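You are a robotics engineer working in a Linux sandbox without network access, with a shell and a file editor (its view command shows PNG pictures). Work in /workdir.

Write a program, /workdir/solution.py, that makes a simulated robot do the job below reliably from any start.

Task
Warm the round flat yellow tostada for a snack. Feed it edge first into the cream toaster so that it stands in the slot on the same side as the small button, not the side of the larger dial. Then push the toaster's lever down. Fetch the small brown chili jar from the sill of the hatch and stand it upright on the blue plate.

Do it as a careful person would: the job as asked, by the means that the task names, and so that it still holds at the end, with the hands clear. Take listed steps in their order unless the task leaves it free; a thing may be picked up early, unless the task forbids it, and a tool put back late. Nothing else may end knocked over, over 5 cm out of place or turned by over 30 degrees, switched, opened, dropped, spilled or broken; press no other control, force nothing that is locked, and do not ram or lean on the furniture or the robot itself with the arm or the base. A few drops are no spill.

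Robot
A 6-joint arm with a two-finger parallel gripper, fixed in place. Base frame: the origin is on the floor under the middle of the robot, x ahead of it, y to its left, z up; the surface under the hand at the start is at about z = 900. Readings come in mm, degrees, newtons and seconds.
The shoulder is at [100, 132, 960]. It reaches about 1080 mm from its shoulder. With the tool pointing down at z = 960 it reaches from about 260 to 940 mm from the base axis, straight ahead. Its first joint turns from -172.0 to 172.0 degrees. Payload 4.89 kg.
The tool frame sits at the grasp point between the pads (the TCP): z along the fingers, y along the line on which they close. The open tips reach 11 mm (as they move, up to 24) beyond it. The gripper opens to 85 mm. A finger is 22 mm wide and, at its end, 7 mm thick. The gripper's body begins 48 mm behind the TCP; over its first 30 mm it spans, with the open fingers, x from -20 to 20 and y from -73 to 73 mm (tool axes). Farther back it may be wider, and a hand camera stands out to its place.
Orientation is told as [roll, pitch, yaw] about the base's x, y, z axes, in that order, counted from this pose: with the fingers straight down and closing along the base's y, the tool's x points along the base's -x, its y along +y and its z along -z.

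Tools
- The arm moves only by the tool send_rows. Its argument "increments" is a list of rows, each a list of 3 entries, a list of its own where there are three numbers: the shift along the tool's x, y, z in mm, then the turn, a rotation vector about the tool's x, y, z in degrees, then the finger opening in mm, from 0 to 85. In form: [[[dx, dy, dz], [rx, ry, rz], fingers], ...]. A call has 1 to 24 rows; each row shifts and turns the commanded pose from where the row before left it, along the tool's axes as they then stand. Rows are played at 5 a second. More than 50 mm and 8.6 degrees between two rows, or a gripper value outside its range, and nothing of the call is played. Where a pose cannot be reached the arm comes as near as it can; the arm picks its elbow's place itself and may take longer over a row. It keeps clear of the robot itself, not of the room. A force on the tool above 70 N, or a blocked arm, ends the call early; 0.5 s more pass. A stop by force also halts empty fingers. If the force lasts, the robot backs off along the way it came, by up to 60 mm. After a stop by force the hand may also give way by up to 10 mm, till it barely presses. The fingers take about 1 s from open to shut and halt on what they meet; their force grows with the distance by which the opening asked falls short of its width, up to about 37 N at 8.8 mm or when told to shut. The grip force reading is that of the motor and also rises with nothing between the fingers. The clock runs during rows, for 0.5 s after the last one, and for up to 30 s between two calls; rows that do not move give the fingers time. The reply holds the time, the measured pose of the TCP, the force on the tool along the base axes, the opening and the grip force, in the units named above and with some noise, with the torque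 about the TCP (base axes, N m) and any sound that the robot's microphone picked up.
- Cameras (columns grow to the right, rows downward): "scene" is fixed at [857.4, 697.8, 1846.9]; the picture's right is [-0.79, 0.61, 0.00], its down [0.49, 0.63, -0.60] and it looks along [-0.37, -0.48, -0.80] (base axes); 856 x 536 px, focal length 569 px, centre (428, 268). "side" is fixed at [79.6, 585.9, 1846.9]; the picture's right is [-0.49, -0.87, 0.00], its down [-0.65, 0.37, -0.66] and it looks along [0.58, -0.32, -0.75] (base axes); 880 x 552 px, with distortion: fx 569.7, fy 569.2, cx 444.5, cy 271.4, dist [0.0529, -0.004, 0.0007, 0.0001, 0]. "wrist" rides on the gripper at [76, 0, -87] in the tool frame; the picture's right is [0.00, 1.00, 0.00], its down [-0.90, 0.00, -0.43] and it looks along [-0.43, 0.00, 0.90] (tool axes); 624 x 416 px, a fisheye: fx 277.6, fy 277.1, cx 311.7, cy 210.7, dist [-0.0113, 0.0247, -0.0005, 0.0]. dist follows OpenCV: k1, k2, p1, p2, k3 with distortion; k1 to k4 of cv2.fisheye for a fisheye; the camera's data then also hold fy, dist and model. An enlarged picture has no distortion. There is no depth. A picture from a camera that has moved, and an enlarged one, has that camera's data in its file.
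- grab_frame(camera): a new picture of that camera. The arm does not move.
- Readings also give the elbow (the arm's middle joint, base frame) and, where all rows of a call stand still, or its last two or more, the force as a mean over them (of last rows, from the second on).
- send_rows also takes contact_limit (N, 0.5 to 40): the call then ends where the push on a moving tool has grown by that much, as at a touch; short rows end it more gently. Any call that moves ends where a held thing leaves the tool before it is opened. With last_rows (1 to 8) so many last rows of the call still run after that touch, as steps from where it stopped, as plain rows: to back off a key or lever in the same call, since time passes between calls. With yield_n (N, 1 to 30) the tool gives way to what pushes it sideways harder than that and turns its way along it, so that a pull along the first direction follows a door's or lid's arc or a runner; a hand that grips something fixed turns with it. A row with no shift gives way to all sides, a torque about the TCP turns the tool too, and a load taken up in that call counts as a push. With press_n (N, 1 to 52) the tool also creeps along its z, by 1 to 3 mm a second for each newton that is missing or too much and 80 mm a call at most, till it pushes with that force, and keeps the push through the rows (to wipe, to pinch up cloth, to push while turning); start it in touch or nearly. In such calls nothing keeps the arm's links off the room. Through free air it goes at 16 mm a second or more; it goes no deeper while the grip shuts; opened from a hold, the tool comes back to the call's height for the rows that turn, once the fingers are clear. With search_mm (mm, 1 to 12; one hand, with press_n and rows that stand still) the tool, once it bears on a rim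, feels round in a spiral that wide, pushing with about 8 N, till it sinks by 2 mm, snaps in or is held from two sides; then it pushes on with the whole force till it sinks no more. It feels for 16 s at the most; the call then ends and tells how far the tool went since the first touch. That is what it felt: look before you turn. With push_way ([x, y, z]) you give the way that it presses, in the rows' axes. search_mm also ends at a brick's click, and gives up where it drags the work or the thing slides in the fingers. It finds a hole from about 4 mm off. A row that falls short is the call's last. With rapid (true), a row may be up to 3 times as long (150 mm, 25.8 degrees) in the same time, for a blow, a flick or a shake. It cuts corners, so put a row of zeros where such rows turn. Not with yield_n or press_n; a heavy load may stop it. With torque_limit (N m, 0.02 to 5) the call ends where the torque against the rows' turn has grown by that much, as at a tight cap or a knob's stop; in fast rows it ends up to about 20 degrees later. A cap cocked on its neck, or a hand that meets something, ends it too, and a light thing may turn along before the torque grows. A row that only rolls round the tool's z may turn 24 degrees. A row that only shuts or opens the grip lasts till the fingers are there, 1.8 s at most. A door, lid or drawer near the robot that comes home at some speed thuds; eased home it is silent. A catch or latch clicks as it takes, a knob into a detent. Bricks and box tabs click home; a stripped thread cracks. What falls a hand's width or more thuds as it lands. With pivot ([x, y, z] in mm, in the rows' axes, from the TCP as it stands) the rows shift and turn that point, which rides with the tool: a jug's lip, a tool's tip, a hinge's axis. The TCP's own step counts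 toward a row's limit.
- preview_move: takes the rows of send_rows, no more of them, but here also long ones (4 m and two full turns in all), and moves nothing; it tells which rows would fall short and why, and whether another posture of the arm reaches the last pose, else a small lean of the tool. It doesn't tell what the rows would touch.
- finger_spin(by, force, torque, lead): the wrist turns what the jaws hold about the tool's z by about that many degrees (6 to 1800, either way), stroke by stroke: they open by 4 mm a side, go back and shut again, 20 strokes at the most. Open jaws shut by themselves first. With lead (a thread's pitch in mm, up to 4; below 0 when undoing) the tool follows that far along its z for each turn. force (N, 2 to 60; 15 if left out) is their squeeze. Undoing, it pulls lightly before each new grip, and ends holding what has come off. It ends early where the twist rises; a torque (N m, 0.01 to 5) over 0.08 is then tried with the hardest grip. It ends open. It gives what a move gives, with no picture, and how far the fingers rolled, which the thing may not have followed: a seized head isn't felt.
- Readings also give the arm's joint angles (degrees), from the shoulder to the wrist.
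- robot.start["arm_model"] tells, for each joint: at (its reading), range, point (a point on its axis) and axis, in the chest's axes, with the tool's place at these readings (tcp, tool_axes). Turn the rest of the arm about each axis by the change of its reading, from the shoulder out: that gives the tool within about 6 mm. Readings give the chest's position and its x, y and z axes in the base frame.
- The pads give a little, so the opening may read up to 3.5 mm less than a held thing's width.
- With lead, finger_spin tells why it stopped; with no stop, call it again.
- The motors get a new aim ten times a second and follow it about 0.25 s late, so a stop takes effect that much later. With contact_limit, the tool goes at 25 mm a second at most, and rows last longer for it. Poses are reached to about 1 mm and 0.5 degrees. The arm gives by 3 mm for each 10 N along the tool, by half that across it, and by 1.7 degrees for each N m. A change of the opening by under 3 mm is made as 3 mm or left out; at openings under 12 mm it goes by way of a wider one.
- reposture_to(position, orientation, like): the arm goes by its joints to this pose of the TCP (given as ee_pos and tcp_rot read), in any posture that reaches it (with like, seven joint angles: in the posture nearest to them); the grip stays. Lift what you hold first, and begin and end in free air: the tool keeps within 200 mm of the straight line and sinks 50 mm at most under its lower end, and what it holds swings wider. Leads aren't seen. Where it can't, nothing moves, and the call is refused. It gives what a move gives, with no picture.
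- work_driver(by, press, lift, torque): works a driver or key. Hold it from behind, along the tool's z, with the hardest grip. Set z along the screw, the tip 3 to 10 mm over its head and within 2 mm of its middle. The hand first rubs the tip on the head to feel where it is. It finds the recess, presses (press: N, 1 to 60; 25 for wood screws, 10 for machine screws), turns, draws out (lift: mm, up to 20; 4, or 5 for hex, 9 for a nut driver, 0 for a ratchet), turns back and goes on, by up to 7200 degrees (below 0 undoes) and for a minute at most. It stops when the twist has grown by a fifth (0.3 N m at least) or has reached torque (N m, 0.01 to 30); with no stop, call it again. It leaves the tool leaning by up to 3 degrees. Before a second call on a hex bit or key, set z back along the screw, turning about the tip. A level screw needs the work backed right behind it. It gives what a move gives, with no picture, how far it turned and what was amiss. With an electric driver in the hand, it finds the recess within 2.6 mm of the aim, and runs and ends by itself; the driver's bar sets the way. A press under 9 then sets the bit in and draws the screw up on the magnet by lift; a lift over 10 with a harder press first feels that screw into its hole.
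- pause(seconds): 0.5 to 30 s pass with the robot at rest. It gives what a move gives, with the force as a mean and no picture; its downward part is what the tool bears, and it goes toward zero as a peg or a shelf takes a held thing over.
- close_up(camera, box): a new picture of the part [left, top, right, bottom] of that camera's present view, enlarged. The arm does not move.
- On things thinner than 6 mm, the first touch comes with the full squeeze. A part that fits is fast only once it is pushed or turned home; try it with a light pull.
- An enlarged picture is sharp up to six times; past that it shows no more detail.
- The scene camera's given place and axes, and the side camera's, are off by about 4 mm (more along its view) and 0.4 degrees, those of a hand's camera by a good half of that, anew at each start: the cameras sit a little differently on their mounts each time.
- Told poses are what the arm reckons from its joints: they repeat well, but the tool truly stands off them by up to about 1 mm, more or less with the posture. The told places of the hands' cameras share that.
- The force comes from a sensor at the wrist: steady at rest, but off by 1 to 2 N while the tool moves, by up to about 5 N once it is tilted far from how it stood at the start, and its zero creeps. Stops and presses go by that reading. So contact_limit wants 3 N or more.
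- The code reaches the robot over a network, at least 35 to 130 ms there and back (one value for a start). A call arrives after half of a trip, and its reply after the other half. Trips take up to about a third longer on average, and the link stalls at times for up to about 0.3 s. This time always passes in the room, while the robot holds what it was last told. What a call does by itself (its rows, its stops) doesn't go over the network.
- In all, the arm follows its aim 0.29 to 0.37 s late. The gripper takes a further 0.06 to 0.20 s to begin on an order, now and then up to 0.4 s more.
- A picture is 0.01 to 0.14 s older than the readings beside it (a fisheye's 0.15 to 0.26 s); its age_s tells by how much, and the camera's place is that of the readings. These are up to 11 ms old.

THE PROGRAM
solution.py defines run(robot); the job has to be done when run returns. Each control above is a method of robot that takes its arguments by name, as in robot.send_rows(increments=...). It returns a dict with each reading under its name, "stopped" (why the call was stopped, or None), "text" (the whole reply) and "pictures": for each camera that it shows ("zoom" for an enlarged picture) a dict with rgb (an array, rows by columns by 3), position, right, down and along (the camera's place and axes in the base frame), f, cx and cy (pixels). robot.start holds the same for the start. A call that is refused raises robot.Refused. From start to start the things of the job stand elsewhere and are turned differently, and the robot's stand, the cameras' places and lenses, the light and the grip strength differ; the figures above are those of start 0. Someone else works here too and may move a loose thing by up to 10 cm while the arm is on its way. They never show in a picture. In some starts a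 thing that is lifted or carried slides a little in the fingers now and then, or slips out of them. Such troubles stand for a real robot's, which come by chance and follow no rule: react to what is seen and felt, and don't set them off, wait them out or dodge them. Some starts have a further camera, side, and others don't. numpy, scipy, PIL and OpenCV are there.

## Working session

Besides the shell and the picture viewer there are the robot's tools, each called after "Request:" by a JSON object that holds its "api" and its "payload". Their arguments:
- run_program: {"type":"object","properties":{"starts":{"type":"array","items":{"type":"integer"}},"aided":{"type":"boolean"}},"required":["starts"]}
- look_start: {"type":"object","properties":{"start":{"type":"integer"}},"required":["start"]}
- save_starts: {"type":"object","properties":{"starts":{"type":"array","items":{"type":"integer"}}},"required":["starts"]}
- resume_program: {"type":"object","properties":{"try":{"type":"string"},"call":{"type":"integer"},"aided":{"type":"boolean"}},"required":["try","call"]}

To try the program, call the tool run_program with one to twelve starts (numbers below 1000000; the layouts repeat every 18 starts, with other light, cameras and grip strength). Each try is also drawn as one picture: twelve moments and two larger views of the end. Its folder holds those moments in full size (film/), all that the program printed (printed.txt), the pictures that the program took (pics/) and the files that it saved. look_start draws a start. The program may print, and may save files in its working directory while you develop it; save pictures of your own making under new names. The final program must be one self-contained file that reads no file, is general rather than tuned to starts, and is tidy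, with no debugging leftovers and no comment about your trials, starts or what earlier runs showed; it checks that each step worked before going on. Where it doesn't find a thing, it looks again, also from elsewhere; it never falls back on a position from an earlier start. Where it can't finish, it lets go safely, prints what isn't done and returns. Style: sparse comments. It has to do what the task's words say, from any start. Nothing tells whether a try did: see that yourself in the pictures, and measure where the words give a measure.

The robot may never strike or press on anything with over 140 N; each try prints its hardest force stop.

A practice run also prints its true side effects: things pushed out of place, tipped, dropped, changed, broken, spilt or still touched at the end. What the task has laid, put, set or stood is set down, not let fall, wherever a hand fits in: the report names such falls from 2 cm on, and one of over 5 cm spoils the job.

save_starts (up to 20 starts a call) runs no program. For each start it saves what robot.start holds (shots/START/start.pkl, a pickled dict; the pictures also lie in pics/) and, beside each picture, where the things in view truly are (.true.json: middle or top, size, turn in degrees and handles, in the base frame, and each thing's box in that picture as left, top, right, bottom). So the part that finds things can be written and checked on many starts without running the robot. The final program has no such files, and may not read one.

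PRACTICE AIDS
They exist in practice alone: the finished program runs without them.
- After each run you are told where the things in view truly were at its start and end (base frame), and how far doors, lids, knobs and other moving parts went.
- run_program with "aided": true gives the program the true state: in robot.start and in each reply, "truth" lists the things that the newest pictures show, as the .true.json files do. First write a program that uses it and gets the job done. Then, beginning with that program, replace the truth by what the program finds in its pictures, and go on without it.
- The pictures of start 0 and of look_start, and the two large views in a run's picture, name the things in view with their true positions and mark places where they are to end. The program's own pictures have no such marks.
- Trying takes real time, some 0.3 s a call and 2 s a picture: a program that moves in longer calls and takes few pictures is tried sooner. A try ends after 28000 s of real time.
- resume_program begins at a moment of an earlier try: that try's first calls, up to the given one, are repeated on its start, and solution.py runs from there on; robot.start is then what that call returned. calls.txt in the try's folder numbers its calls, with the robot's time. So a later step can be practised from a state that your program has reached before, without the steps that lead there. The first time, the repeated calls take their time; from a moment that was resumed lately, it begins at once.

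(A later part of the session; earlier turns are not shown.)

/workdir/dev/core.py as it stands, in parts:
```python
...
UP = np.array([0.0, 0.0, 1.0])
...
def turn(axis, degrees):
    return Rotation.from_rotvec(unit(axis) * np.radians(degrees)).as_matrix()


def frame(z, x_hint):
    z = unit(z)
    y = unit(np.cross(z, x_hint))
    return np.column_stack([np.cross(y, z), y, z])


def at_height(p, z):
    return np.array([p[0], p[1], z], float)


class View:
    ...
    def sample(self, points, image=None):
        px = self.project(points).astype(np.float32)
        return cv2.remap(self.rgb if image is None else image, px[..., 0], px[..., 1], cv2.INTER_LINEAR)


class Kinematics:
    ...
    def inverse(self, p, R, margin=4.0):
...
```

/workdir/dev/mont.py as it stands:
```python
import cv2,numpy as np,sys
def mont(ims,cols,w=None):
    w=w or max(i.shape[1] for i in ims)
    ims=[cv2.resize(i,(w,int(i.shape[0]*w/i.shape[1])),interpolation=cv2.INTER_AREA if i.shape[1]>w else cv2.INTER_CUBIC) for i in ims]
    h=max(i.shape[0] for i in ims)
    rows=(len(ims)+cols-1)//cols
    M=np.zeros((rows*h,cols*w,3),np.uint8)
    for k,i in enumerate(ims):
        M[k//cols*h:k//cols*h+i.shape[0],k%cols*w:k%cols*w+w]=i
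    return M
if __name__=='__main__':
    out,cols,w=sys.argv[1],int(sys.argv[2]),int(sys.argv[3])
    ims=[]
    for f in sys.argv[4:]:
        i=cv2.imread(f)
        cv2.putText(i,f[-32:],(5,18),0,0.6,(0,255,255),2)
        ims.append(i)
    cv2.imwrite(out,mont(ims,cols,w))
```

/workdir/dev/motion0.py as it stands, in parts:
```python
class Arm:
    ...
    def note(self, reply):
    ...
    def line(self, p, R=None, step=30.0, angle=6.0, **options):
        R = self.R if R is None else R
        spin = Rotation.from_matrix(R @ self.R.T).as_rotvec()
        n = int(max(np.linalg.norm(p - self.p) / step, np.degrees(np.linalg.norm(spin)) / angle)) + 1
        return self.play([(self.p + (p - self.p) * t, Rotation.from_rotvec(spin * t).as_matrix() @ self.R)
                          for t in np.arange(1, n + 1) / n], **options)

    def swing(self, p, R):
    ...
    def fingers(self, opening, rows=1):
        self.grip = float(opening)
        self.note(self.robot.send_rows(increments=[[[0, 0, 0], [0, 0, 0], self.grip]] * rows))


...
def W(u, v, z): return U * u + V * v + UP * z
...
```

View /workdir/dev/t.png

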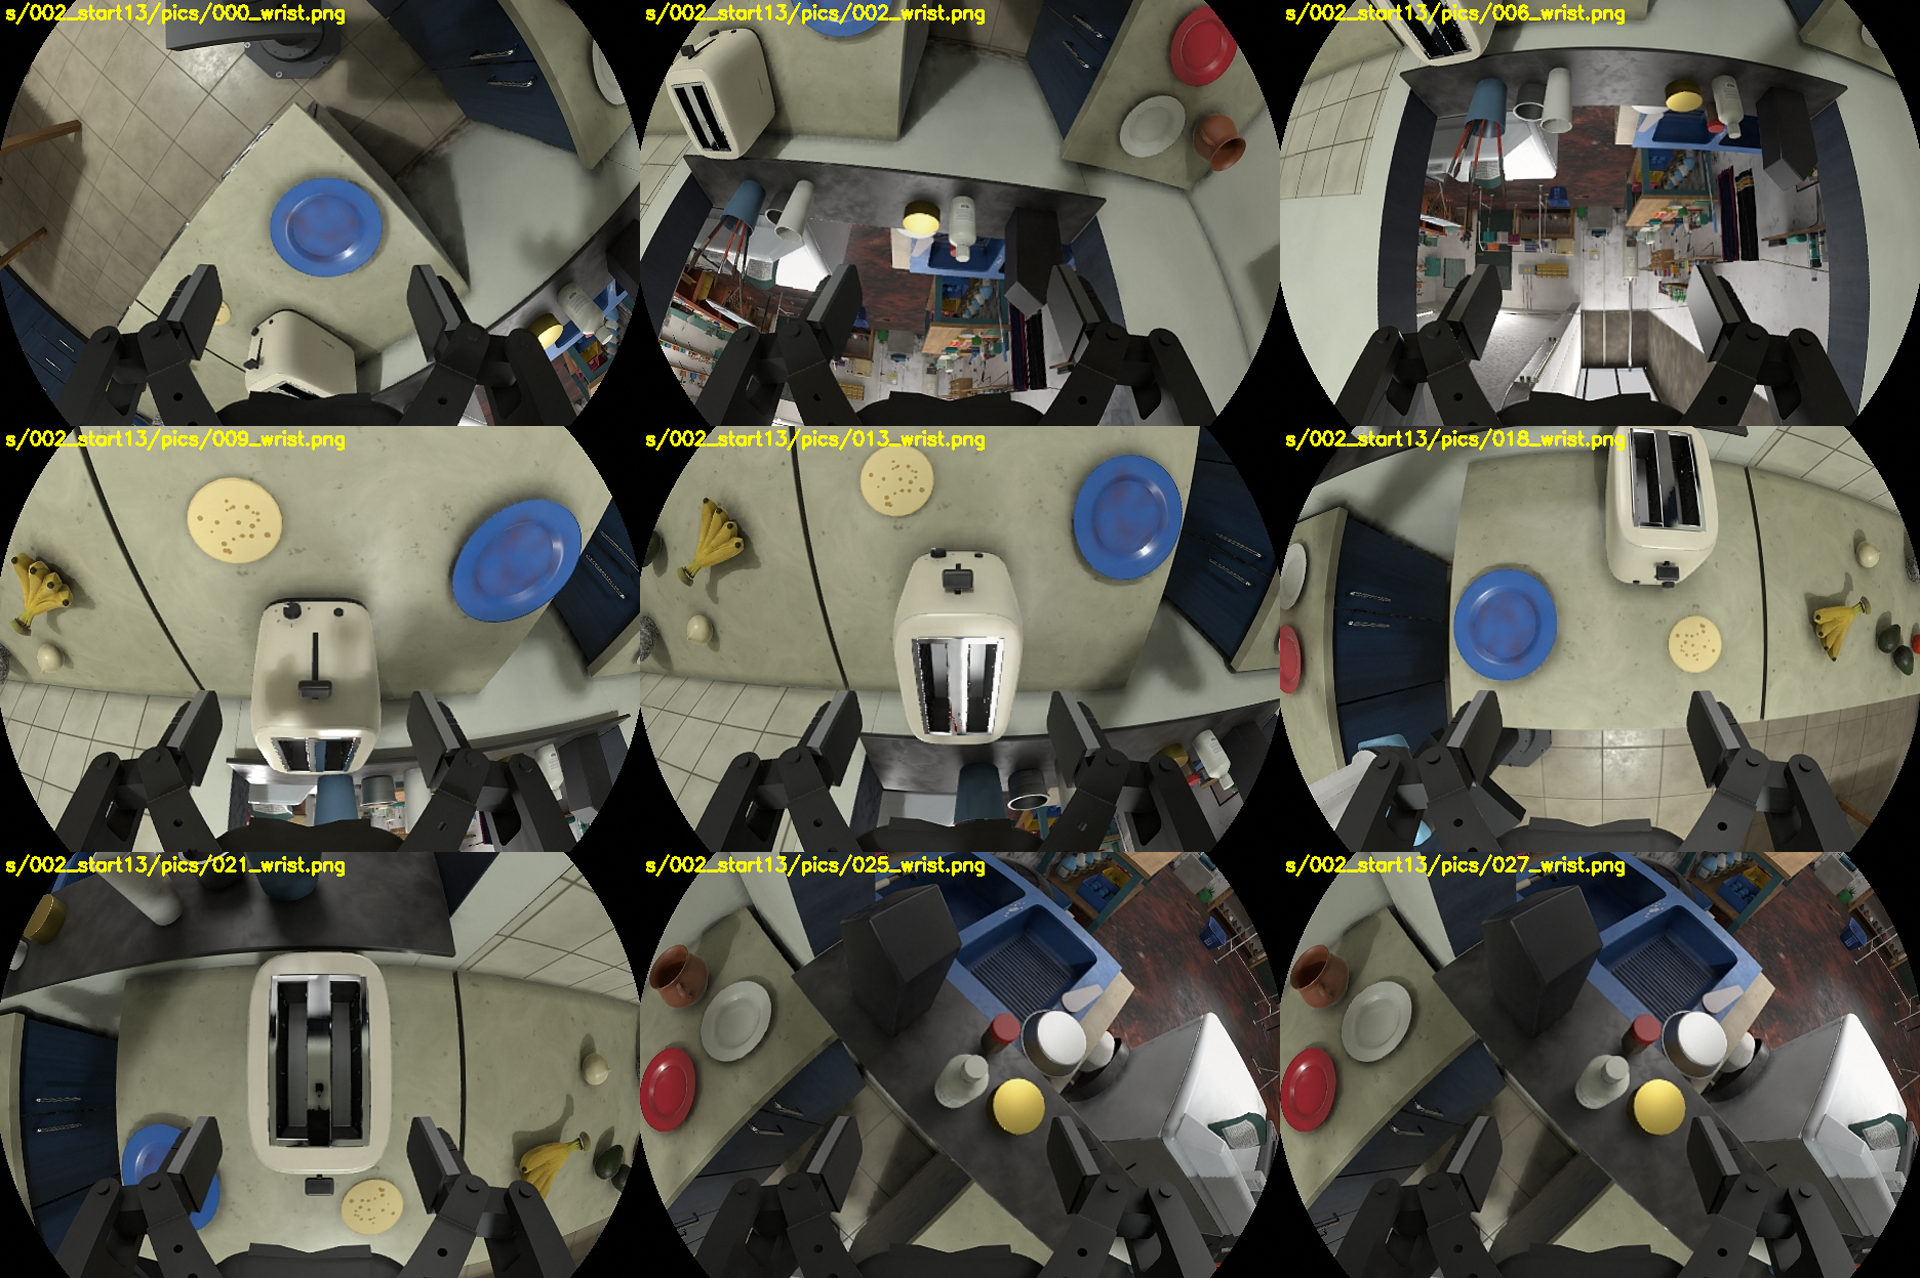

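```bash
cd /workdir; cat > dev/rect.py <<'E'
import sys,pickle; sys.path.insert(0,'/workdir/dev')
from core import *
from mont import mont
U = np.array([1, 1, 0]) / 2 ** .5
V = np.array([-1, 1, 0]) / 2 ** .5
def rect(view,L,z,ur,vr,res,grid=100):
    u=np.arange(ur[1],ur[0],-res); v=np.arange(vr[1],vr[0],-res)
    P=L+u[:,None,None]*U+v[None,:,None]*V+UP*z
    im=view.sample(P)[...,::-1].copy()
    for k in range(-2000,2000,grid):
        y=int((ur[1]-k)/res);x=int((vr[1]-k)/res)
        if 0<=y<len(u): cv2.line(im,(0,y),(12,y),(0,255,0),1);cv2.putText(im,str(k),(14,y+4),0,.4,(0,255,0))
        if 0<=x<len(v): cv2.line(im,(x,0),(x,12),(0,255,0),1);cv2.putText(im,str(k),(x-10,24),0,.4,(0,255,0))
        for j in range(-2000,2000,grid):
            cv2.circle(im,(int((vr[1]-j)/res),y),1,(0,255,0),-1)
    return im
if __name__=='__main__':
    P=pickle.load(open('runs/002_start13/pics.pkl','rb')); L=np.array([800,-20,0.])
    a=rect(View(P[8]),L,900,(-400,400),(-400,600),1.1)
    b=rect(View(P[12]),L,1070,(0,800),(50,1050),1.1)
    c=rect(View(P[10]),L,1090,(-50,350),(-250,250),.55,50)
    d=rect(View(P[2]),L,1070,(0,800),(-400,600),1.1)
    cv2.imwrite('dev/t.png',mont([a,b,c,d],2))
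E
python3 dev/rect.py
```

```text
(no output)
```

View /workdir/dev/t.png

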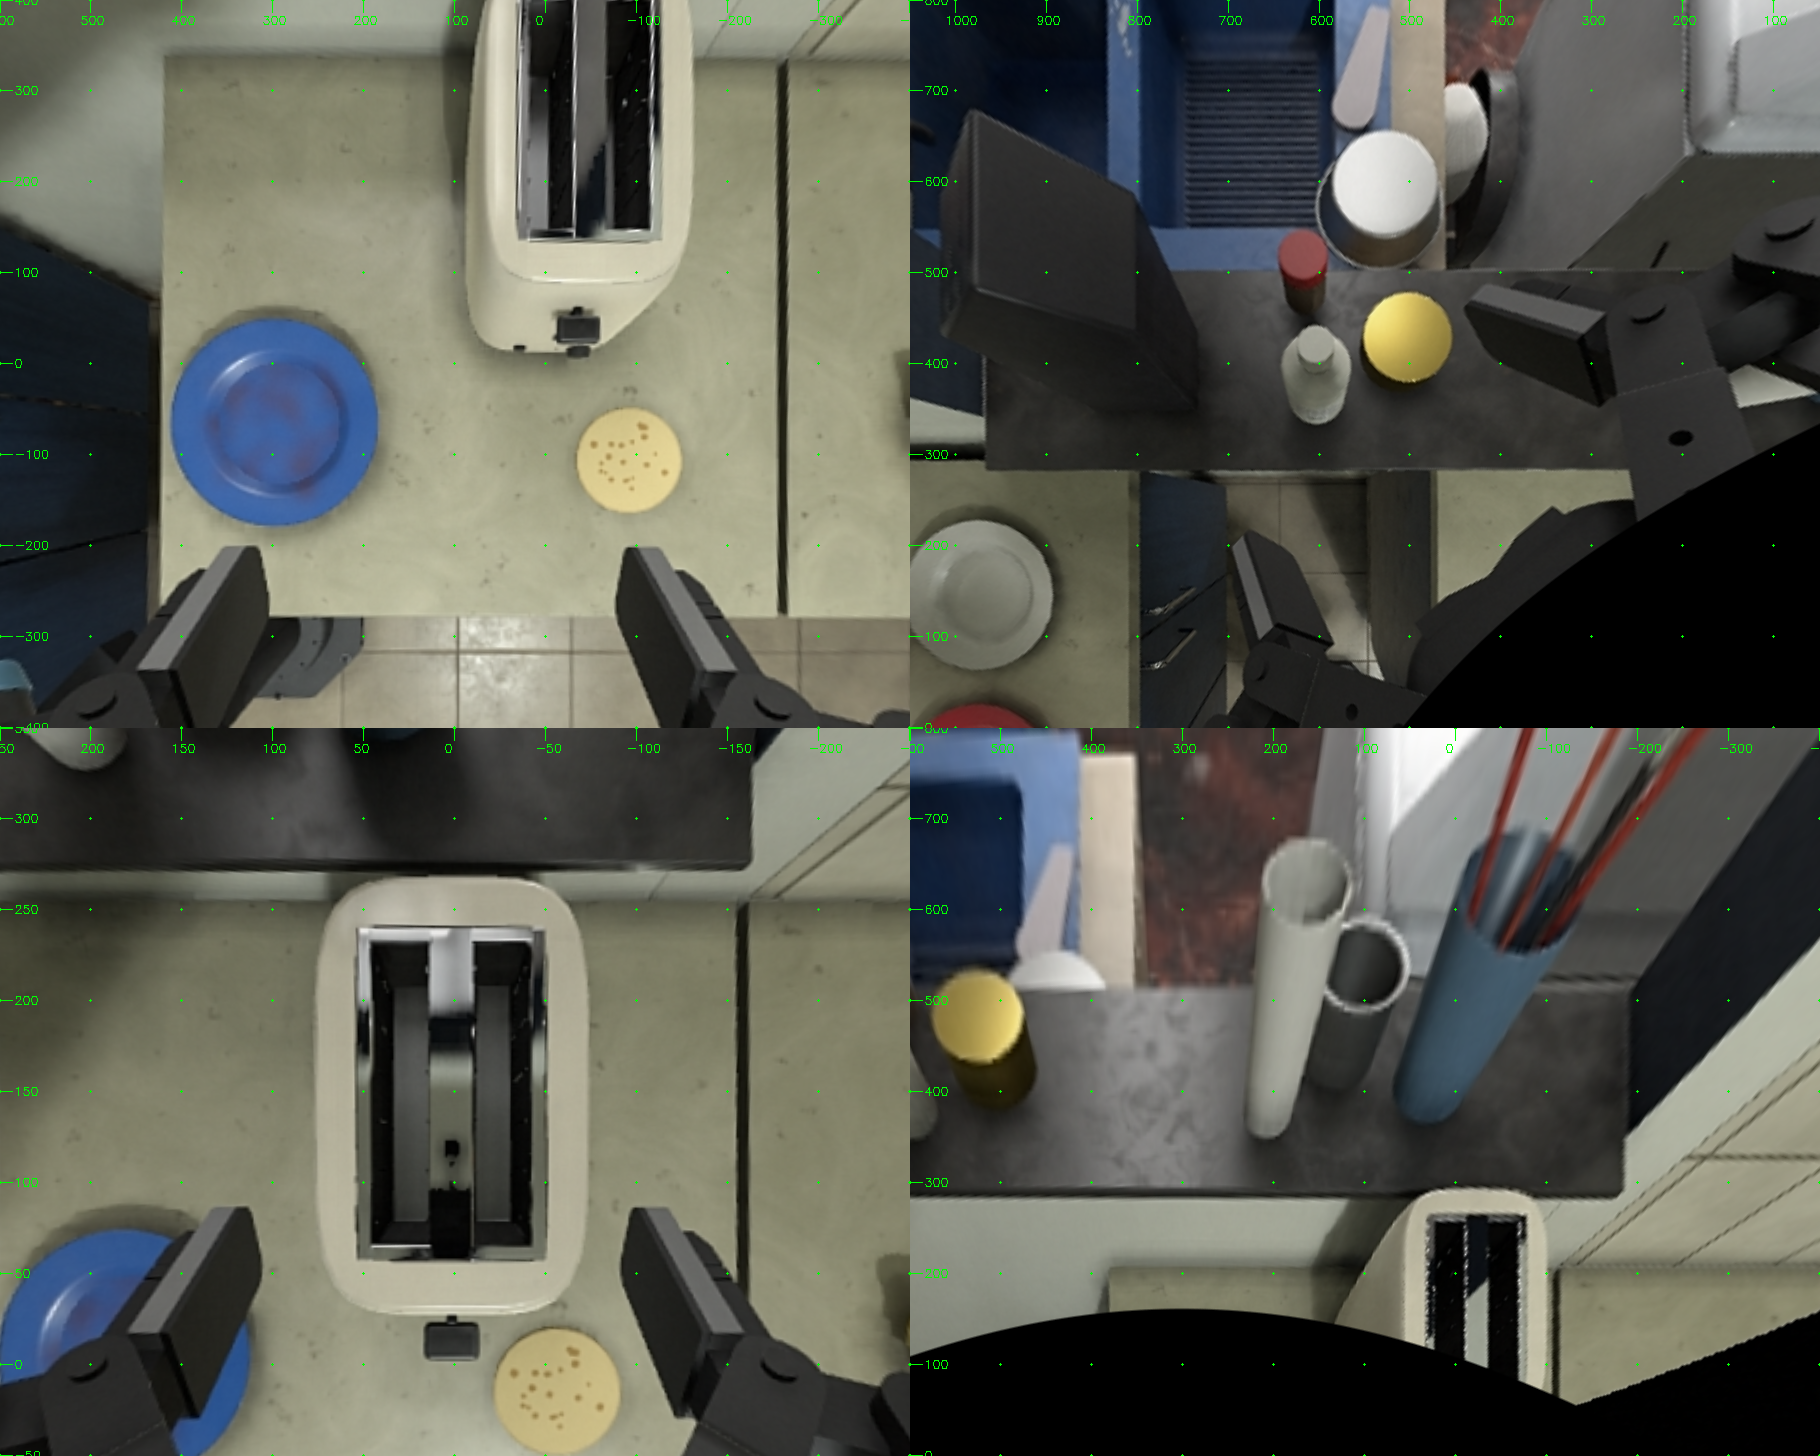

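```bash
cd /workdir; cat > dev/x2.py <<'E'

def truth(robot, name, cam="wrist"):
    r = robot.grab_frame(camera=cam)
    for t in r["truth"]:
        if t["name"] == name: return t

def say(tag, arm, p=None):
    r = arm.reply
    print(tag, r["time_s"], r["stopped"], r["ee_pos"], "err", None if p is None else (arm.p - p).round(1), "F", r["force"], "T", r["torque"], "gap", r["finger_gap"], r["gripper_force"], arm.q,
          [l for l in r["text"].split("\n") if l.split(":")[0] not in ("time_s","ee_pos","tcp_rot","force","torque","finger_gap","gripper_force","joint angles","elbow","chest position","chest axes","joints allow a turn about the tool's z of")])

def still(arm, n=2, **o):
    arm.note(arm.robot.send_rows(increments=[[[0,0,0],[0,0,0],arm.grip]]*n, **o))

def run(robot):
    arm = Arm(robot)
    T = {t["name"]: t for t in robot.start["truth"]}
    L = at_height(T["toaster lever"]["handles"][0], 0)
    c = np.array(T["dry tostada"]["centre"])
    R = frame(-UP + 0.25 * U, -U)
    arm.grip = 0
    a = R[:, 2]
    arm.swing(at_height(c, 1150) - 50 * U, R); say("hi", arm)
    p = at_height(c + 15 * U, 905 + 15) - 24 * a
    arm.line(p, R); say("pre", arm, p)
    still(arm); say("still", arm, p)
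    still(arm); say("still", arm, p)
    arm.line(p - 25 * UP, R, step=2, contact_limit=3); say("touch", arm, p)
    still(arm); say("still", arm, p)
    goal = (L @ U - 277 + 17)
    d = goal - c @ U
    way = (R.T @ -UP).tolist()
    arm.line(arm.p + d * U, R, step=10, press_n=4, push_way=way); say("drag", arm)
    still(arm); say("still", arm)
    arm.line(arm.p + 100 * UP, R); say("up", arm)
    t = truth(robot, "dry tostada"); print(t, np.array(t["centre"]) @ U - goal)
    c = at_height(t["centre"], 902.5)
    a = turn(UP, 12) @ U
    R = frame(a, np.cross(UP, a))
    print(arm.kin.inverse(c - 54 * a, R), arm.kin.inverse(c - 54 * a, frame(a, -np.cross(UP, a))))
    arm.grip = 30
    arm.swing(c - 130 * a + 100 * UP, R); say("side hi", arm)
    arm.line(c - 130 * a, R); still(arm); say("side", arm, c - 130 * a)
    robot.grab_frame(camera="wrist"); robot.grab_frame(camera="side")
    p = c - (28 + 24) * a
    arm.line(p, R, step=10, contact_limit=4); still(arm); say("in", arm, p)
    arm.line(p, R); still(arm); say("in", arm, p)
    robot.grab_frame(camera="wrist")
    arm.fingers(0); say("shut", arm, p)
    still(arm); say("shut", arm, p)
    print(truth(robot, "dry tostada"))
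    arm.line(arm.p + 30 * UP, R, step=10); say("lift", arm)
    print(truth(robot, "dry tostada"))
    R2 = frame(-UP + np.tan(np.radians(22)) * U, -U if R[:, 0] @ V > 0 else U)
    for x in (U, -U):
        R3 = frame(R2[:, 2], x); q = arm.kin.inverse(L + W(145, 28, 1200), R3); print(q)
        if abs(q[5] - arm.q[5]) < 90: R2 = R3
    arm.swing(L + W(-150, 28, 1200), R2); say("vert", arm)
    print(truth(robot, "dry tostada")); robot.grab_frame(camera="side")
    p = L + W(145, 28, 1090 + 58 + 20) - 52 * R2[:, 2]
    arm.line(p + 20 * UP, R2); arm.line(p, R2); still(arm); say("over", arm, p)
    print(truth(robot, "dry tostada")); robot.close_up(camera="wrist", box=[212, 100, 412, 400])
    arm.line(p - 95 * UP, R2, step=5, contact_limit=3); say("down", arm, p)
    still(arm); say("still", arm, p)
    print(truth(robot, "dry tostada"))
    arm.fingers(20); say("open", arm)
    arm.line(arm.p - 80 * R2[:, 2], R2); say("out", arm)
    print(truth(robot, "dry tostada"))
    R = frame(-UP + np.tan(np.radians(25)) * U, R2[:, 0])
    arm.grip = 0
    p = L + W(0, 0, 1090) - 24 * R[:, 2]
    arm.line(at_height(p, arm.p[2]), R); arm.line(p, R); still(arm); say("lever", arm, p)
    arm.line(p - 40 * UP, R, step=4, contact_limit=3); say("touch", arm, p)
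    for i in range(9):
        ok = arm.line(arm.p - 10 * UP, R, step=4, contact_limit=30); still(arm); say("push", arm, p)
        if not ok or arm.force[2] > 25: break
    print(truth(robot, "toaster lever")); robot.grab_frame(camera="side")
    arm.line(p + 100 * UP - 40 * U, R); say("up", arm)
    print(robot.grab_frame(camera="wrist")["truth"])
    robot.pause(seconds=30)
    print(robot.grab_frame(camera="wrist")["truth"])
E
cat dev/core.py dev/motion0.py dev/x2.py > solution.py
```

```text
(no output)
```

Request:
{"api": "run_program", "payload": {"starts": [4], "aided": true}}

```text
start 4: the program ran to its end; ended at 115 s after 65 calls; force stops 0; side effects: none; picture: runs/003_start4/film.png
truly, at the start (base frame, mm): dry tostada middle [581.0, -214.0, 902.0], turned -153.0 degrees; toaster lever middle [849.0, -42.0, 1026.0], slid to -0.0 (shut 0.0, open 76.0); chili jar middle [648.0, 631.0, 1107.0], turned 105.0 degrees; lunch plate middle [556.0, 114.0, 912.0], turned -61.0 degrees
truly, at the end (base frame, mm): dry tostada middle [855.0, 15.0, 1001.0], turned -146.0 degrees; toaster lever middle [849.0, -42.0, 951.0], slid to 75.4 (shut 0.0, open 76.0); chili jar middle [648.0, 631.0, 1107.0], turned 105.0 degrees; lunch plate middle [556.0, 114.0, 912.0], turned -61.0 degrees; toaster browning dial middle [793.0, -140.0, 938.0], turned to 100.0 degrees (shut 0.0, open 250.0); toaster cancel button middle [753.0, -95.0, 938.0], slid to -0.0 (shut 0.0, open 2.0); toaster middle [871.0, -20.0, 995.0], turned -45.0 degrees; art brush middle [992.0, 146.0, 1208.0], turned 135.0 degrees; art brush middle [1045.0, 146.0, 1208.0], turned 136.0 degrees; art brush middle [977.0, 203.0, 1208.0], turned 134.0 degrees
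truly, parts that move: toaster lever slides from 0 (shut) to 76 (open) mm: -0 at the start, -0 to 76 on the way, 75.4 at the end; toaster browning dial turns from 0 (shut) to 250 (open) degrees: 100 at the start, 100 to 100 on the way, 100 at the end; top baking drawer slides from 0 (shut) to 400 (open) mm: 0 at the start, 0 to 0 on the way, 0 at the end; top school drawer slides from 0 (shut) to 400 (open) mm: 0 at the start, 0 to 0 on the way, 0 at the end; toaster cancel button slides from 0 (shut) to 2 (open) mm: -0 at the start, -0 to -0 on the way, -0 at the end
, -141.0, 938.0]], 'moves': 'turns', 'axis': [0.71, 0.71, 0.0], 'pivot': [797.0, -136.0, 938.0], 'now': 100.0, 'shut_open': [0.0, 250.0]}, {'name': 'toaster cancel button', 'centre': [753.0, -95.0, 938.0], 'handles': [[752.0, -97.0, 938.0]], 'moves': 'slides', 'axis': [0.71, 0.71, 0.0], 'now': -0.0, 'shut_open': [0.0, 2.0]}, {'name': 'toaster', 'centre': [871.0, -20.0, 995.0], 'size': [170.0, 270.0, 190.0], 'yaw': -45.0, 'tilt': 0, 'foot_top_z': [900.0, 1090.0]}, {'name': 'art brush', 'centre': [992.0, 146.0, 1208.0], 'size': [12.0, 12.0, 275.0], 'yaw': 135.0, 'tilt': 15, 'foot_top_z': [1073.0, 1342.0]}, {'name': 'art brush', 'centre': [1045.0, 146.0, 1208.0], 'size': [12.0, 12.0, 275.0], 'yaw': 136.0, 'tilt': 14, 'foot_top_z': [1073.0, 1343.0]}, {'name': 'art brush', 'centre': [977.0, 203.0, 1208.0], 'size': [12.0, 12.0, 275.0], 'yaw': 134.0, 'tilt': 14, 'foot_top_z': [1073.0, 1343.0]}]
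[{'name': 'dry tostada', 'centre': [855.0, 15.0, 1001.0], 'size': [116.0, 116.0, 5.0], 'yaw': -146.0, 'tilt': 96, 'foot_top_z': [924.0, 1079.0]}, {'name': 'toaster lever', 'centre': [849.0, -42.0, 951.0], 'handles': [[765.0, -126.0, 988.0]], 'moves': 'slides', 'axis': [0.0, 0.0, -1.0], 'now': 75.4, 'shut_open': [0.0, 76.0]}, {'name': 'chili jar', 'centre': [648.0, 631.0, 1107.0], 'size': [46.0, 46.0, 75.0], 'yaw': 105.0, 'tilt': 0, 'foot_top_z': [1070.0, 1145.0]}, {'name': 'lunch plate', 'centre': [556.0, 114.0, 912.0], 'size': [220.0, 220.0, 24.0], 'yaw': -61.0, 'tilt': 0, 'foot_top_z': [900.0, 924.0]}, {'name': 'toaster browning dial', 'centre': [793.0, -140.0, 938.0], 'handles': [[792.0, -141.0, 938.0]], 'moves': 'turns', 'axis': [0.71, 0.71, 0.0], 'pivot': [797.0, -136.0, 938.0], 'now': 100.0, 'shut_open': [0.0, 250.0]}, {'name': 'toaster cancel button', 'centre': [753.0, -95.0, 938.0], 'handles': [[752.0, -97.0, 938.0]], 'moves': 'slides', 'axis': [0.71, 0.71, 0.0], 'now': -0.0, 'shut_open': [0.0, 2.0]}, {'name': 'toaster', 'centre': [871.0, -20.0, 995.0], 'size': [170.0, 270.0, 190.0], 'yaw': -45.0, 'tilt': 0, 'foot_top_z': [900.0, 1090.0]}, {'name': 'art brush', 'centre': [992.0, 146.0, 1208.0], 'size': [12.0, 12.0, 275.0], 'yaw': 135.0, 'tilt': 15, 'foot_top_z': [1073.0, 1342.0]}, {'name': 'art brush', 'centre': [1045.0, 146.0, 1208.0], 'size': [12.0, 12.0, 275.0], 'yaw': 136.0, 'tilt': 14, 'foot_top_z': [1073.0, 1343.0]}, {'name': 'art brush', 'centre': [977.0, 203.0, 1208.0], 'size': [12.0, 12.0, 275.0], 'yaw': 134.0, 'tilt': 14, 'foot_top_z': [1073.0, 1343.0]}]
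```

```bash
cd /workdir; cut -c1-260 runs/003_start4/printed.txt | grep -v "^\[{" | sed "s/'size': \[116.0, 116.0, 5.0\], //"; ls runs/003_start4/pics/*.png
```

```text
hi 3.0 None [545.7, -249.9, 1150.3] err None F [-0.3, -0.1, -0.2] T [0.02, -0.02, -0.02] gap 0.0 19.6 [-47.9   3.   86.7  88.9  75.9 -93. ] []
pre 5.3 None [587.7, -207.7, 943.2] err [ 0.2 -0.2 -0.1] F [-0.4, 0.1, -0.1] T [-0.02, -0.05, -0.01] gap 0.0 20.2 [-41.2  12.5 107.9 121.3  76.3 -86.2] []
still 6.5 None [587.4, -207.8, 943.5] err [-0.1 -0.3  0.2] F [-0.8, -0.1, -0.1] T [0.01, -0.09, -0.02] gap 0.0 19.8 [-41.2  12.4 107.9 121.3  76.3 -86.2] ['mean force: [-0.56, 0.01, -0.05]']
still 7.7 None [587.5, -207.8, 943.5] err [ 0.  -0.3  0.2] F [-0.5, -0.2, 0.1] T [0.01, -0.04, 0.0] gap 0.0 20.3 [-41.2  12.4 107.9 121.3  76.3 -86.2] ['mean force: [-0.54, -0.02, -0.01]']
touch 10.1 stopped in row 9: the force on the tool changed by as much as was asked; the commanded pose now lies on the row's line, as far along as the tool got [587.3, -208.1, 930.6] err [ -0.2  -0.6 -12.7] F [-0.2, 0.1, 0.6] T [-0.02, -0.03, 0.0] gap 0.0 15.4
still 11.3 None [587.3, -208.0, 930.6] err [ -0.2  -0.5 -12.7] F [-0.4, 0.1, 0.5] T [-0.04, -0.05, 0.0] gap 0.0 16.3 [-41.4  13.3 109.  123.2  75.9 -86.4] ['mean force: [-0.42, -0.04, 0.58]']
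drag 13.4 None [539.5, -255.7, 930.6] err None F [1.1, 2.4, 5.7] T [-0.07, -0.05, -0.04] gap 0.0 15.5 [-48.9  11.  111.5 121.5  75.9 -94.1] []
still 14.6 None [539.5, -255.7, 930.6] err None F [1.2, 2.1, 5.6] T [-0.04, -0.05, -0.03] gap 0.0 16.3 [-48.9  11.  111.5 121.5  75.9 -94.1] ['mean force: [1.27, 2.14, 5.67]']
up 16.2 None [539.2, -254.9, 1029.3] err None F [-0.7, 0.3, -0.7] T [-0.02, -0.09, -0.04] gap 0.0 20.1 [-48.8   5.1 102.4 106.5  76.  -94. ] []
{'name': 'dry tostada', 'centre': [547.0, -251.0, 902.0], 'yaw': -153.0, 'tilt': 0, 'foot_top_z': [900.0, 905.0]} 17.4623740530142
[-69.8540324   43.5161206   89.15443397  42.67330498  36.86288866
 -89.99402857] [-69.8540324   43.5161206   89.15443397  42.67330498  36.86288866
  90.00597143]
side hi 20.4 None [476.1, -360.5, 1002.2] err None F [-2.2, -0.5, -1.7] T [0.2, -0.08, -0.18] gap 30.0 0.0 [-75.6  39.3  78.9  28.6  42.2 -89.7] []
side 23.2 None [476.5, -359.4, 902.7] err [0.3 0.6 0.2] F [-2.5, -1.3, -0.9] T [0.09, -0.04, -0.14] gap 30.0 0.1 [-75.4  47.1  81.8  38.9  42.5 -90. ] ['mean force: [-2.51, -1.22, -0.86]']
in 28.5 None [515.5, -299.4, 903.2] err [-3.2 -4.8  0.7] F [-2.7, -2.0, -0.9] T [0.11, -0.06, -0.13] gap 30.0 0.1 [-70.2  43.6  88.8  42.4  37.2 -90. ] ['mean force: [-2.73, -2.11, -1.05]']
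in 30.6 None [515.6, -298.6, 902.1] err [-3.1 -4.  -0.4] F [-10.8, -10.8, -2.2] T [-0.05, 0.05, -0.23] gap 30.7 1.5 [-70.2  43.3  89.4  43.3  36.9 -89.5] ['mean force: [-10.89, -10.99, -2.26]']
shut 32.3 None [514.8, -299.3, 902.0] err [-3.9 -4.7 -0.5] F [-11.6, -12.4, -1.6] T [0.09, 0.01, -0.29] gap 4.3 22.9 [-70.3  43.3  89.5  43.2  36.8 -89.4] ['mean force: [-11.92, -11.93, -2.95]']
shut 33.5 None [514.9, -299.3, 902.0] err [-3.8 -4.7 -0.5] F [-11.4, -12.6, -1.7] T [0.1, 0.03, -0.27] gap 4.3 22.4 [-70.3  43.3  89.4  43.2  36.9 -89.4] ['mean force: [-11.59, -12.6, -1.69]']
{'name': 'dry tostada', 'centre': [547.0, -251.0, 902.0], 'yaw': -153.0, 'tilt': 0, 'foot_top_z': [899.0, 905.0]}
lift 35.1 None [518.6, -294.6, 932.3] err None F [-2.4, -1.1, -2.1] T [0.22, -0.09, -0.18] gap 4.3 22.6 [-69.7  41.2  88.4  38.7  36.8 -90.7] []
{'name': 'dry tostada', 'centre': [550.0, -246.0, 933.0], 'yaw': -152.0, 'tilt': 1, 'foot_top_z': [930.0, 937.0]}
[-15.9620613   33.5555513   43.02797163  87.6797931   70.88389163
 120.91221754]
[-15.9620613   33.5555513   43.02797163  87.6797931   70.88389163
 -59.08778246]
vert 39.3 None [639.6, -211.1, 1199.5] err None F [-1.1, 0.4, -1.3] T [0.0, -0.16, -0.08] gap 4.3 22.3 [-41.3  10.7  72.9  85.1  68.1 -86.1] []
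{'name': 'dry tostada', 'centre': [655.0, -196.0, 1146.0], 'yaw': -135.0, 'tilt': 90, 'foot_top_z': [1064.0, 1227.0]}
over 44.5 None [833.7, -17.3, 1215.5] err [-0.3  0.1 -0.7] F [-1.0, 0.2, -0.1] T [-0.02, -0.11, -0.04] gap 4.3 22.2 [-17.3  31.9  43.2  85.8  70.7 -60.5] ['mean force: [-1.0, 0.28, 0.03]']
{'name': 'dry tostada', 'centre': [849.0, -2.0, 1162.0], 'yaw': -135.0, 'tilt': 90, 'foot_top_z': [1080.0, 1243.0]}
down 49.3 None [833.1, -17.9, 1121.9] err [ -0.9  -0.5 -94.3] F [-0.5, 0.5, 1.3] T [-0.01, -0.12, -0.05] gap 4.3 22.2 [-17.4  29.7  60.5 100.9  70.6 -60.6] []
still 50.7 None [833.1, -17.9, 1121.8] err [ -0.9  -0.5 -94.4] F [-0.6, 0.5, 1.3] T [-0.02, -0.09, -0.04] gap 4.3 22.7 [-17.4  29.7  60.5 100.8  70.6 -60.6] ['mean force: [-0.57, 0.53, 1.22]']
{'name': 'dry tostada', 'centre': [847.0, -4.0, 1061.0], 'yaw': -135.0, 'tilt': 90, 'foot_top_z': [979.0, 1143.0]}
open 52.3 None [833.4, -18.1, 1120.8] err None F [-0.8, 0.5, -0.2] T [-0.05, -0.08, -0.04] gap 20.1 0.1 [-17.4  29.7  60.6 101.   70.6 -60.6] ['mean force: [-0.69, 0.5, 0.07]']
out 53.7 None [811.4, -39.2, 1195.3] err None F [-1.0, 0.3, -0.7] T [-0.01, -0.12, -0.07] gap 20.1 0.0 [-19.7  27.6  52.8  90.3  70.2 -62.9] []
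{'name': 'dry tostada', 'centre': [853.0, 17.0, 1076.0], 'yaw': -155.0, 'tilt': 101, 'foot_top_z': [999.0, 1153.0]}
lever 58.0 None [757.5, -133.1, 1111.9] err [-0.3  0.1  0.1] F [-1.1, 0.4, -0.2] T [-0.04, -0.11, -0.07] gap 0.0 20.8 [-29.9  21.4  73.8 102.   66.1 -73.4] ['mean force: [-0.93, 0.37, -0.14]']
touch 60.9 None [757.2, -132.9, 1072.5] err [ -0.6   0.3 -39.3] F [-1.7, -1.2, 1.3] T [-0.1, -0.07, -0.05] gap 0.0 16.1 [-29.9  22.   79.  108.3  66.1 -73.4] []
push 63.5 None [757.9, -133.2, 1063.1] err [  0.1  -0.  -48.7] F [-0.8, 0.3, 1.8] T [-0.09, -0.11, -0.08] gap 0.0 16.2 [-30.   22.6  79.4 108.5  65.7 -73.9] ['mean force: [-0.72, 0.21, 1.92]']
push 66.0 None [757.5, -133.2, 1052.5] err [ -0.3  -0.  -59.3] F [-2.2, -2.0, 1.9] T [-0.06, -0.07, -0.06] gap 0.0 16.4 [-29.9  22.8  80.8 110.4  65.9 -73.3] ['mean force: [-2.29, -1.93, 1.95]']
push 68.6 None [757.5, -132.9, 1042.9] err [ -0.3   0.3 -68.9] F [-2.6, -1.7, 2.9] T [-0.09, -0.07, -0.06] gap 0.0 16.2 [-29.9  22.8  82.3 112.5  66.  -73.3] ['mean force: [-2.55, -1.74, 2.74]']
push 71.1 None [757.7, -133.0, 1033.6] err [ -0.1   0.2 -78.2] F [-0.9, 0.1, 3.3] T [-0.05, -0.05, -0.03] gap 0.0 15.7 [-29.9  23.5  82.6 112.8  65.9 -73.8] ['mean force: [-0.96, 0.19, 3.19]']
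push 73.7 None [757.5, -132.8, 1022.1] err [ -0.3   0.4 -89.7] F [-0.9, 0.5, -0.1] T [-0.06, -0.08, -0.06] gap 0.0 21.3 [-30.   23.8  84.  114.7  65.6 -73.3] ['mean force: [-0.78, 0.55, -0.2]']
push 76.2 None [757.2, -132.9, 1013.0] err [ -0.6   0.3 -98.8] F [-0.4, 0.3, 1.3] T [-0.06, -0.08, -0.05] gap 0.0 16.0 [-29.9  24.2  84.8 116.   66.1 -73.2] ['mean force: [-0.47, 0.27, 1.37]']
push 78.8 None [757.2, -133.1, 1012.3] err [ -0.6   0.1 -99.5] F [-2.9, 0.6, 19.7] T [-0.05, -0.09, -0.06] gap 0.0 15.8 [-30.   24.2  85.1 116.4  65.8 -73.7] ['mean force: [-2.78, 0.48, 19.83]']
push 81.3 None [757.0, -133.1, 1012.2] err [ -0.8   0.1 -99.6] F [-3.8, 2.2, 40.0] T [0.05, -0.08, -0.07] gap 0.0 15.6 [-30.1  24.1  85.5 117.2  65.5 -73.8] ['mean force: [-3.66, 2.28, 40.0]']
{'name': 'toaster lever', 'centre': [849.0, -42.0, 950.0], 'handles': [[765.0, -126.0, 987.0]], 'moves': 'slides', 'axis': [0.0, 0.0, -1.0], 'now': 76.0, 'shut_open': [0.0, 76.0]}
up 83.7 None [735.2, -162.4, 1192.7] err None F [-0.7, 0.7, -0.9] T [-0.05, -0.1, -0.08] gap 0.0 20.8 [-33.1  20.3  62.9  87.7  65.8 -76.6] []
runs/003_start4/pics/000_scene.png
runs/003_start4/pics/000_side.png
runs/003_start4/pics/000_wrist.png
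runs/003_start4/pics/012_wrist.png
runs/003_start4/pics/018_wrist.png
runs/003_start4/pics/019_side.png
runs/003_start4/pics/025_wrist.png
runs/003_start4/pics/029_wrist.png
runs/003_start4/pics/031_wrist.png
runs/003_start4/pics/034_wrist.png
runs/003_start4/pics/035_side.png
runs/003_start4/pics/040_wrist.png
runs/003_start4/pics/041_zoom.png
runs/003_start4/pics/045_wrist.png
runs/003_start4/pics/048_wrist.png
runs/003_start4/pics/074_wrist.png
runs/003_start4/pics/075_side.png
runs/003_start4/pics/078_wrist.png
runs/003_start4/pics/081_wrist.png
```

View /workdir/runs/003_start4/film.png

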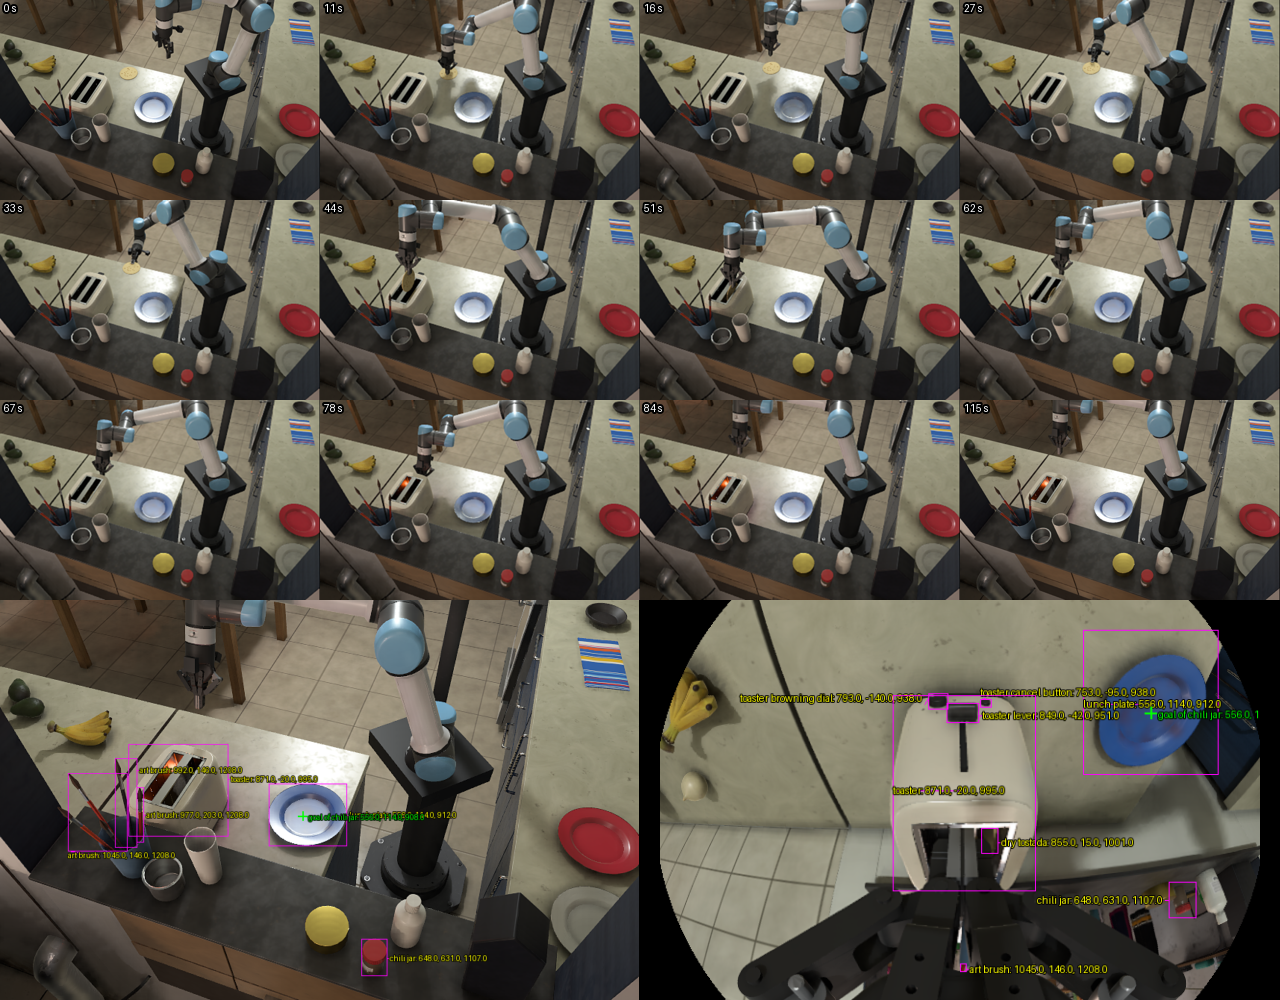

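```bash
cd /workdir; python3 dev/mont.py dev/t.png 3 600 runs/003_start4/pics/{012,018,025,031,034,040,045,048,074}_wrist.png
```

```text
(no output)
```

View /workdir/dev/t.png

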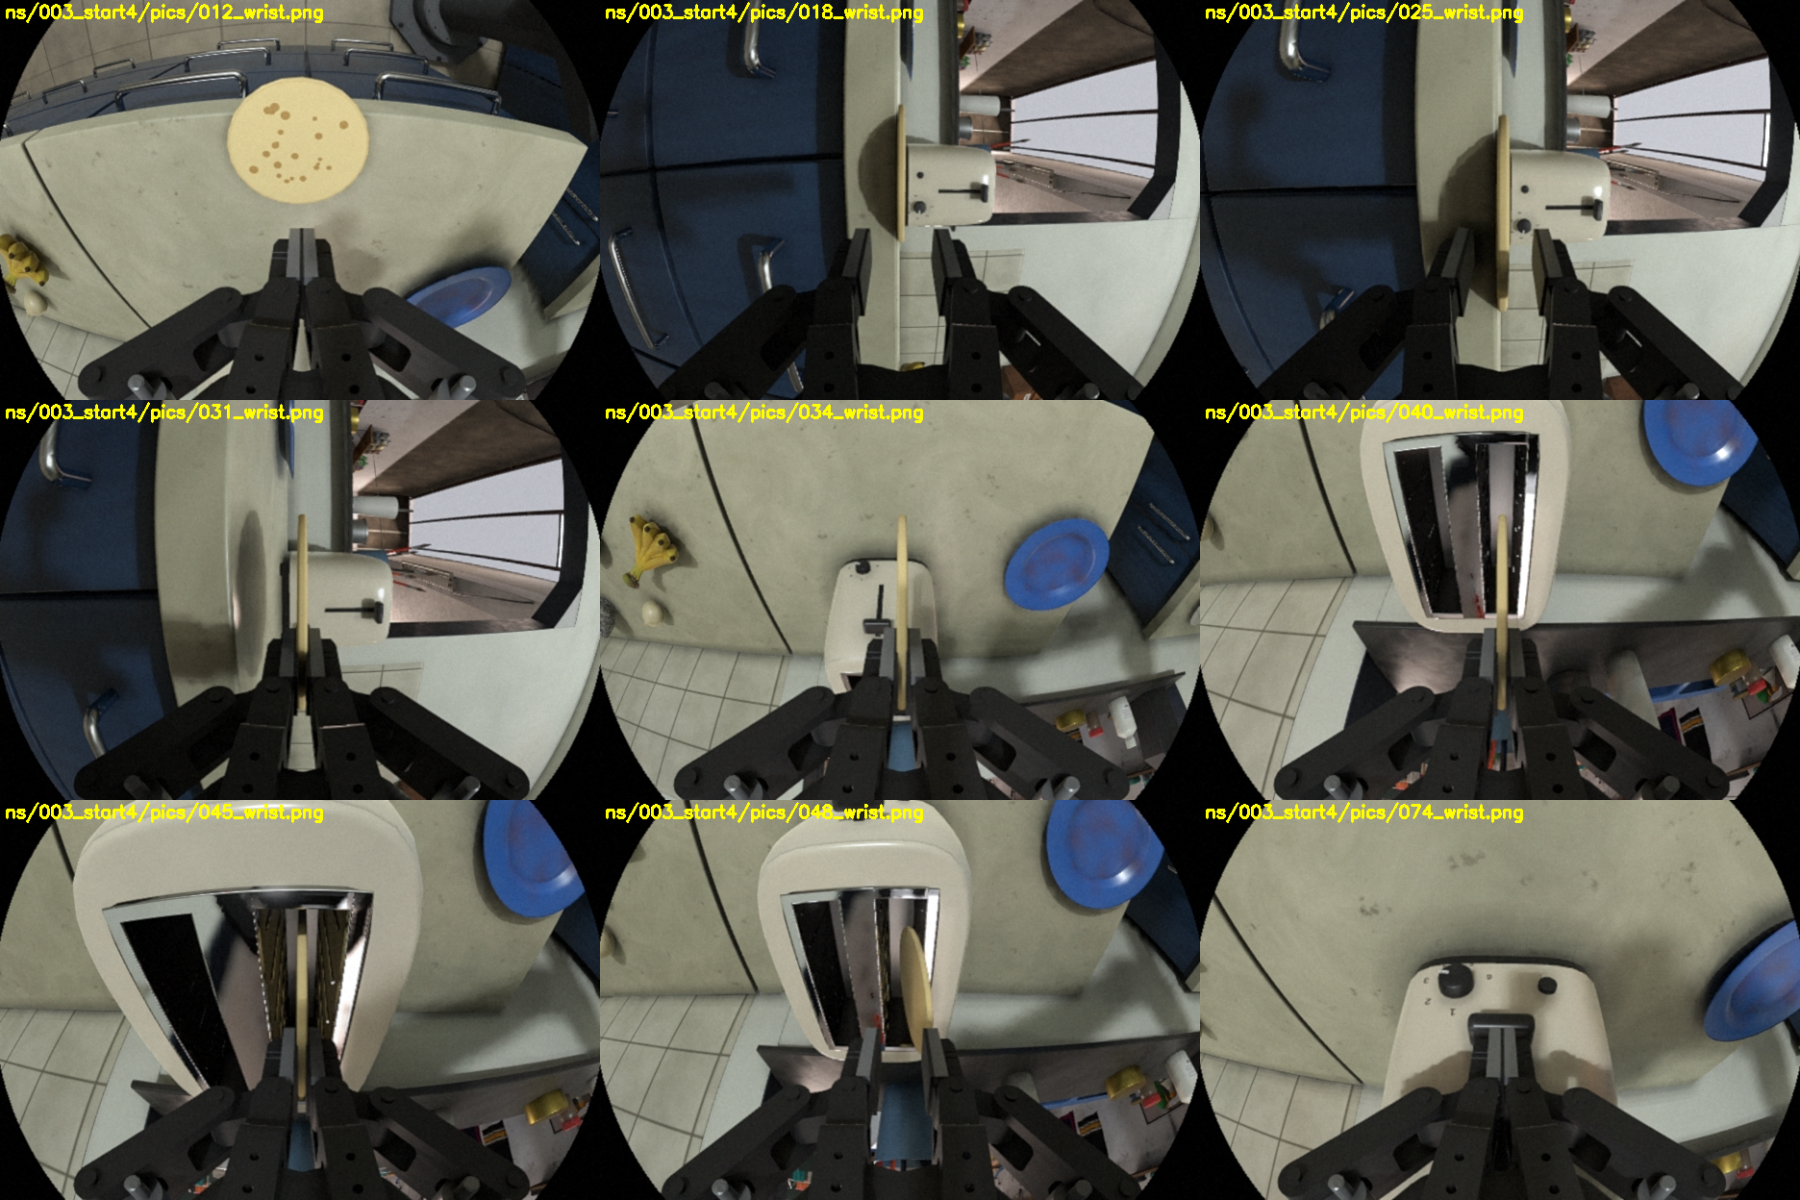

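```bash
cd /workdir; python3 - <<'E'
s=open('dev/x2.py').read()
open('dev/xh.py','w').write(s[:s.index('def run')])
E
cat > dev/x3.py <<'E'
def run(robot):
    arm = Arm(robot)
    T = {t["name"]: t for t in robot.start["truth"]}
    c = np.array(T["dry tostada"]["centre"])
    arm.grip = 0
    R = frame(-UP + 0.25 * U, -U)
    arm.swing(at_height(c, 1150) - 50 * U, R)
    sign = -1
    for tilt, grip, F, step, mode in [(0,0,4,10,"p"),(0,0,4,10,"p"),(0,0,6,10,"p"),(0,0,6,5,"p"),(0,0,2.5,10,"p"),(0,0,10,10,"p"),(.25,0,4,10,"p"),(.25,0,4,10,"p"),(0,40,4,10,"p"),(0,40,4,10,"p"),
                                (0,0,4,10,"n"),(0,0,4,10,"n"),(.3,30,0,10,"rim"),(.3,30,0,10,"rim")]:
        R = frame(-UP + tilt * U, -U); a = R[:, 2]
        arm.grip = grip
        way = (R.T @ -UP).tolist()
        off = 0 * U if mode != "rim" else -sign * 72 * U
        p = at_height(c + off, 905 + 12) - 24 * a
        arm.line(p + 20 * UP, R); arm.line(p, R)
        arm.line(p - 25 * UP, R, step=2, contact_limit=3); z = arm.p[2]
        if mode == "rim":
            arm.line(arm.p + 1.5 * UP, R)
        else:
            still(arm, 4, press_n=F, push_way=way)
        f0 = arm.force; p0 = arm.p
        arm.line(arm.p + sign * 70 * U, R, step=step, **(dict(press_n=F, push_way=way) if mode == "p" else {}))
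        f1 = arm.force; p1 = arm.p
        arm.line(arm.p + 30 * UP, R)
        t0 = [t for t in arm.reply["truth"] if t["name"] == "dry tostada"]
        c1 = np.array(truth(robot, "dry tostada")["centre"])
        print(tilt, grip, F, step, mode, "z", z, p0[2], p1[2], f0, f1, "hand", ((p1 - p0) @ U).round(1), "disc", ((c1 - c) @ U).round(1), ((c1 - c) @ V).round(1), t0[0]["centre"], c1)
        c = c1; sign = -sign
E
cat dev/core.py dev/motion0.py dev/xh.py dev/x3.py > solution.py
```

```text
(no output)
```

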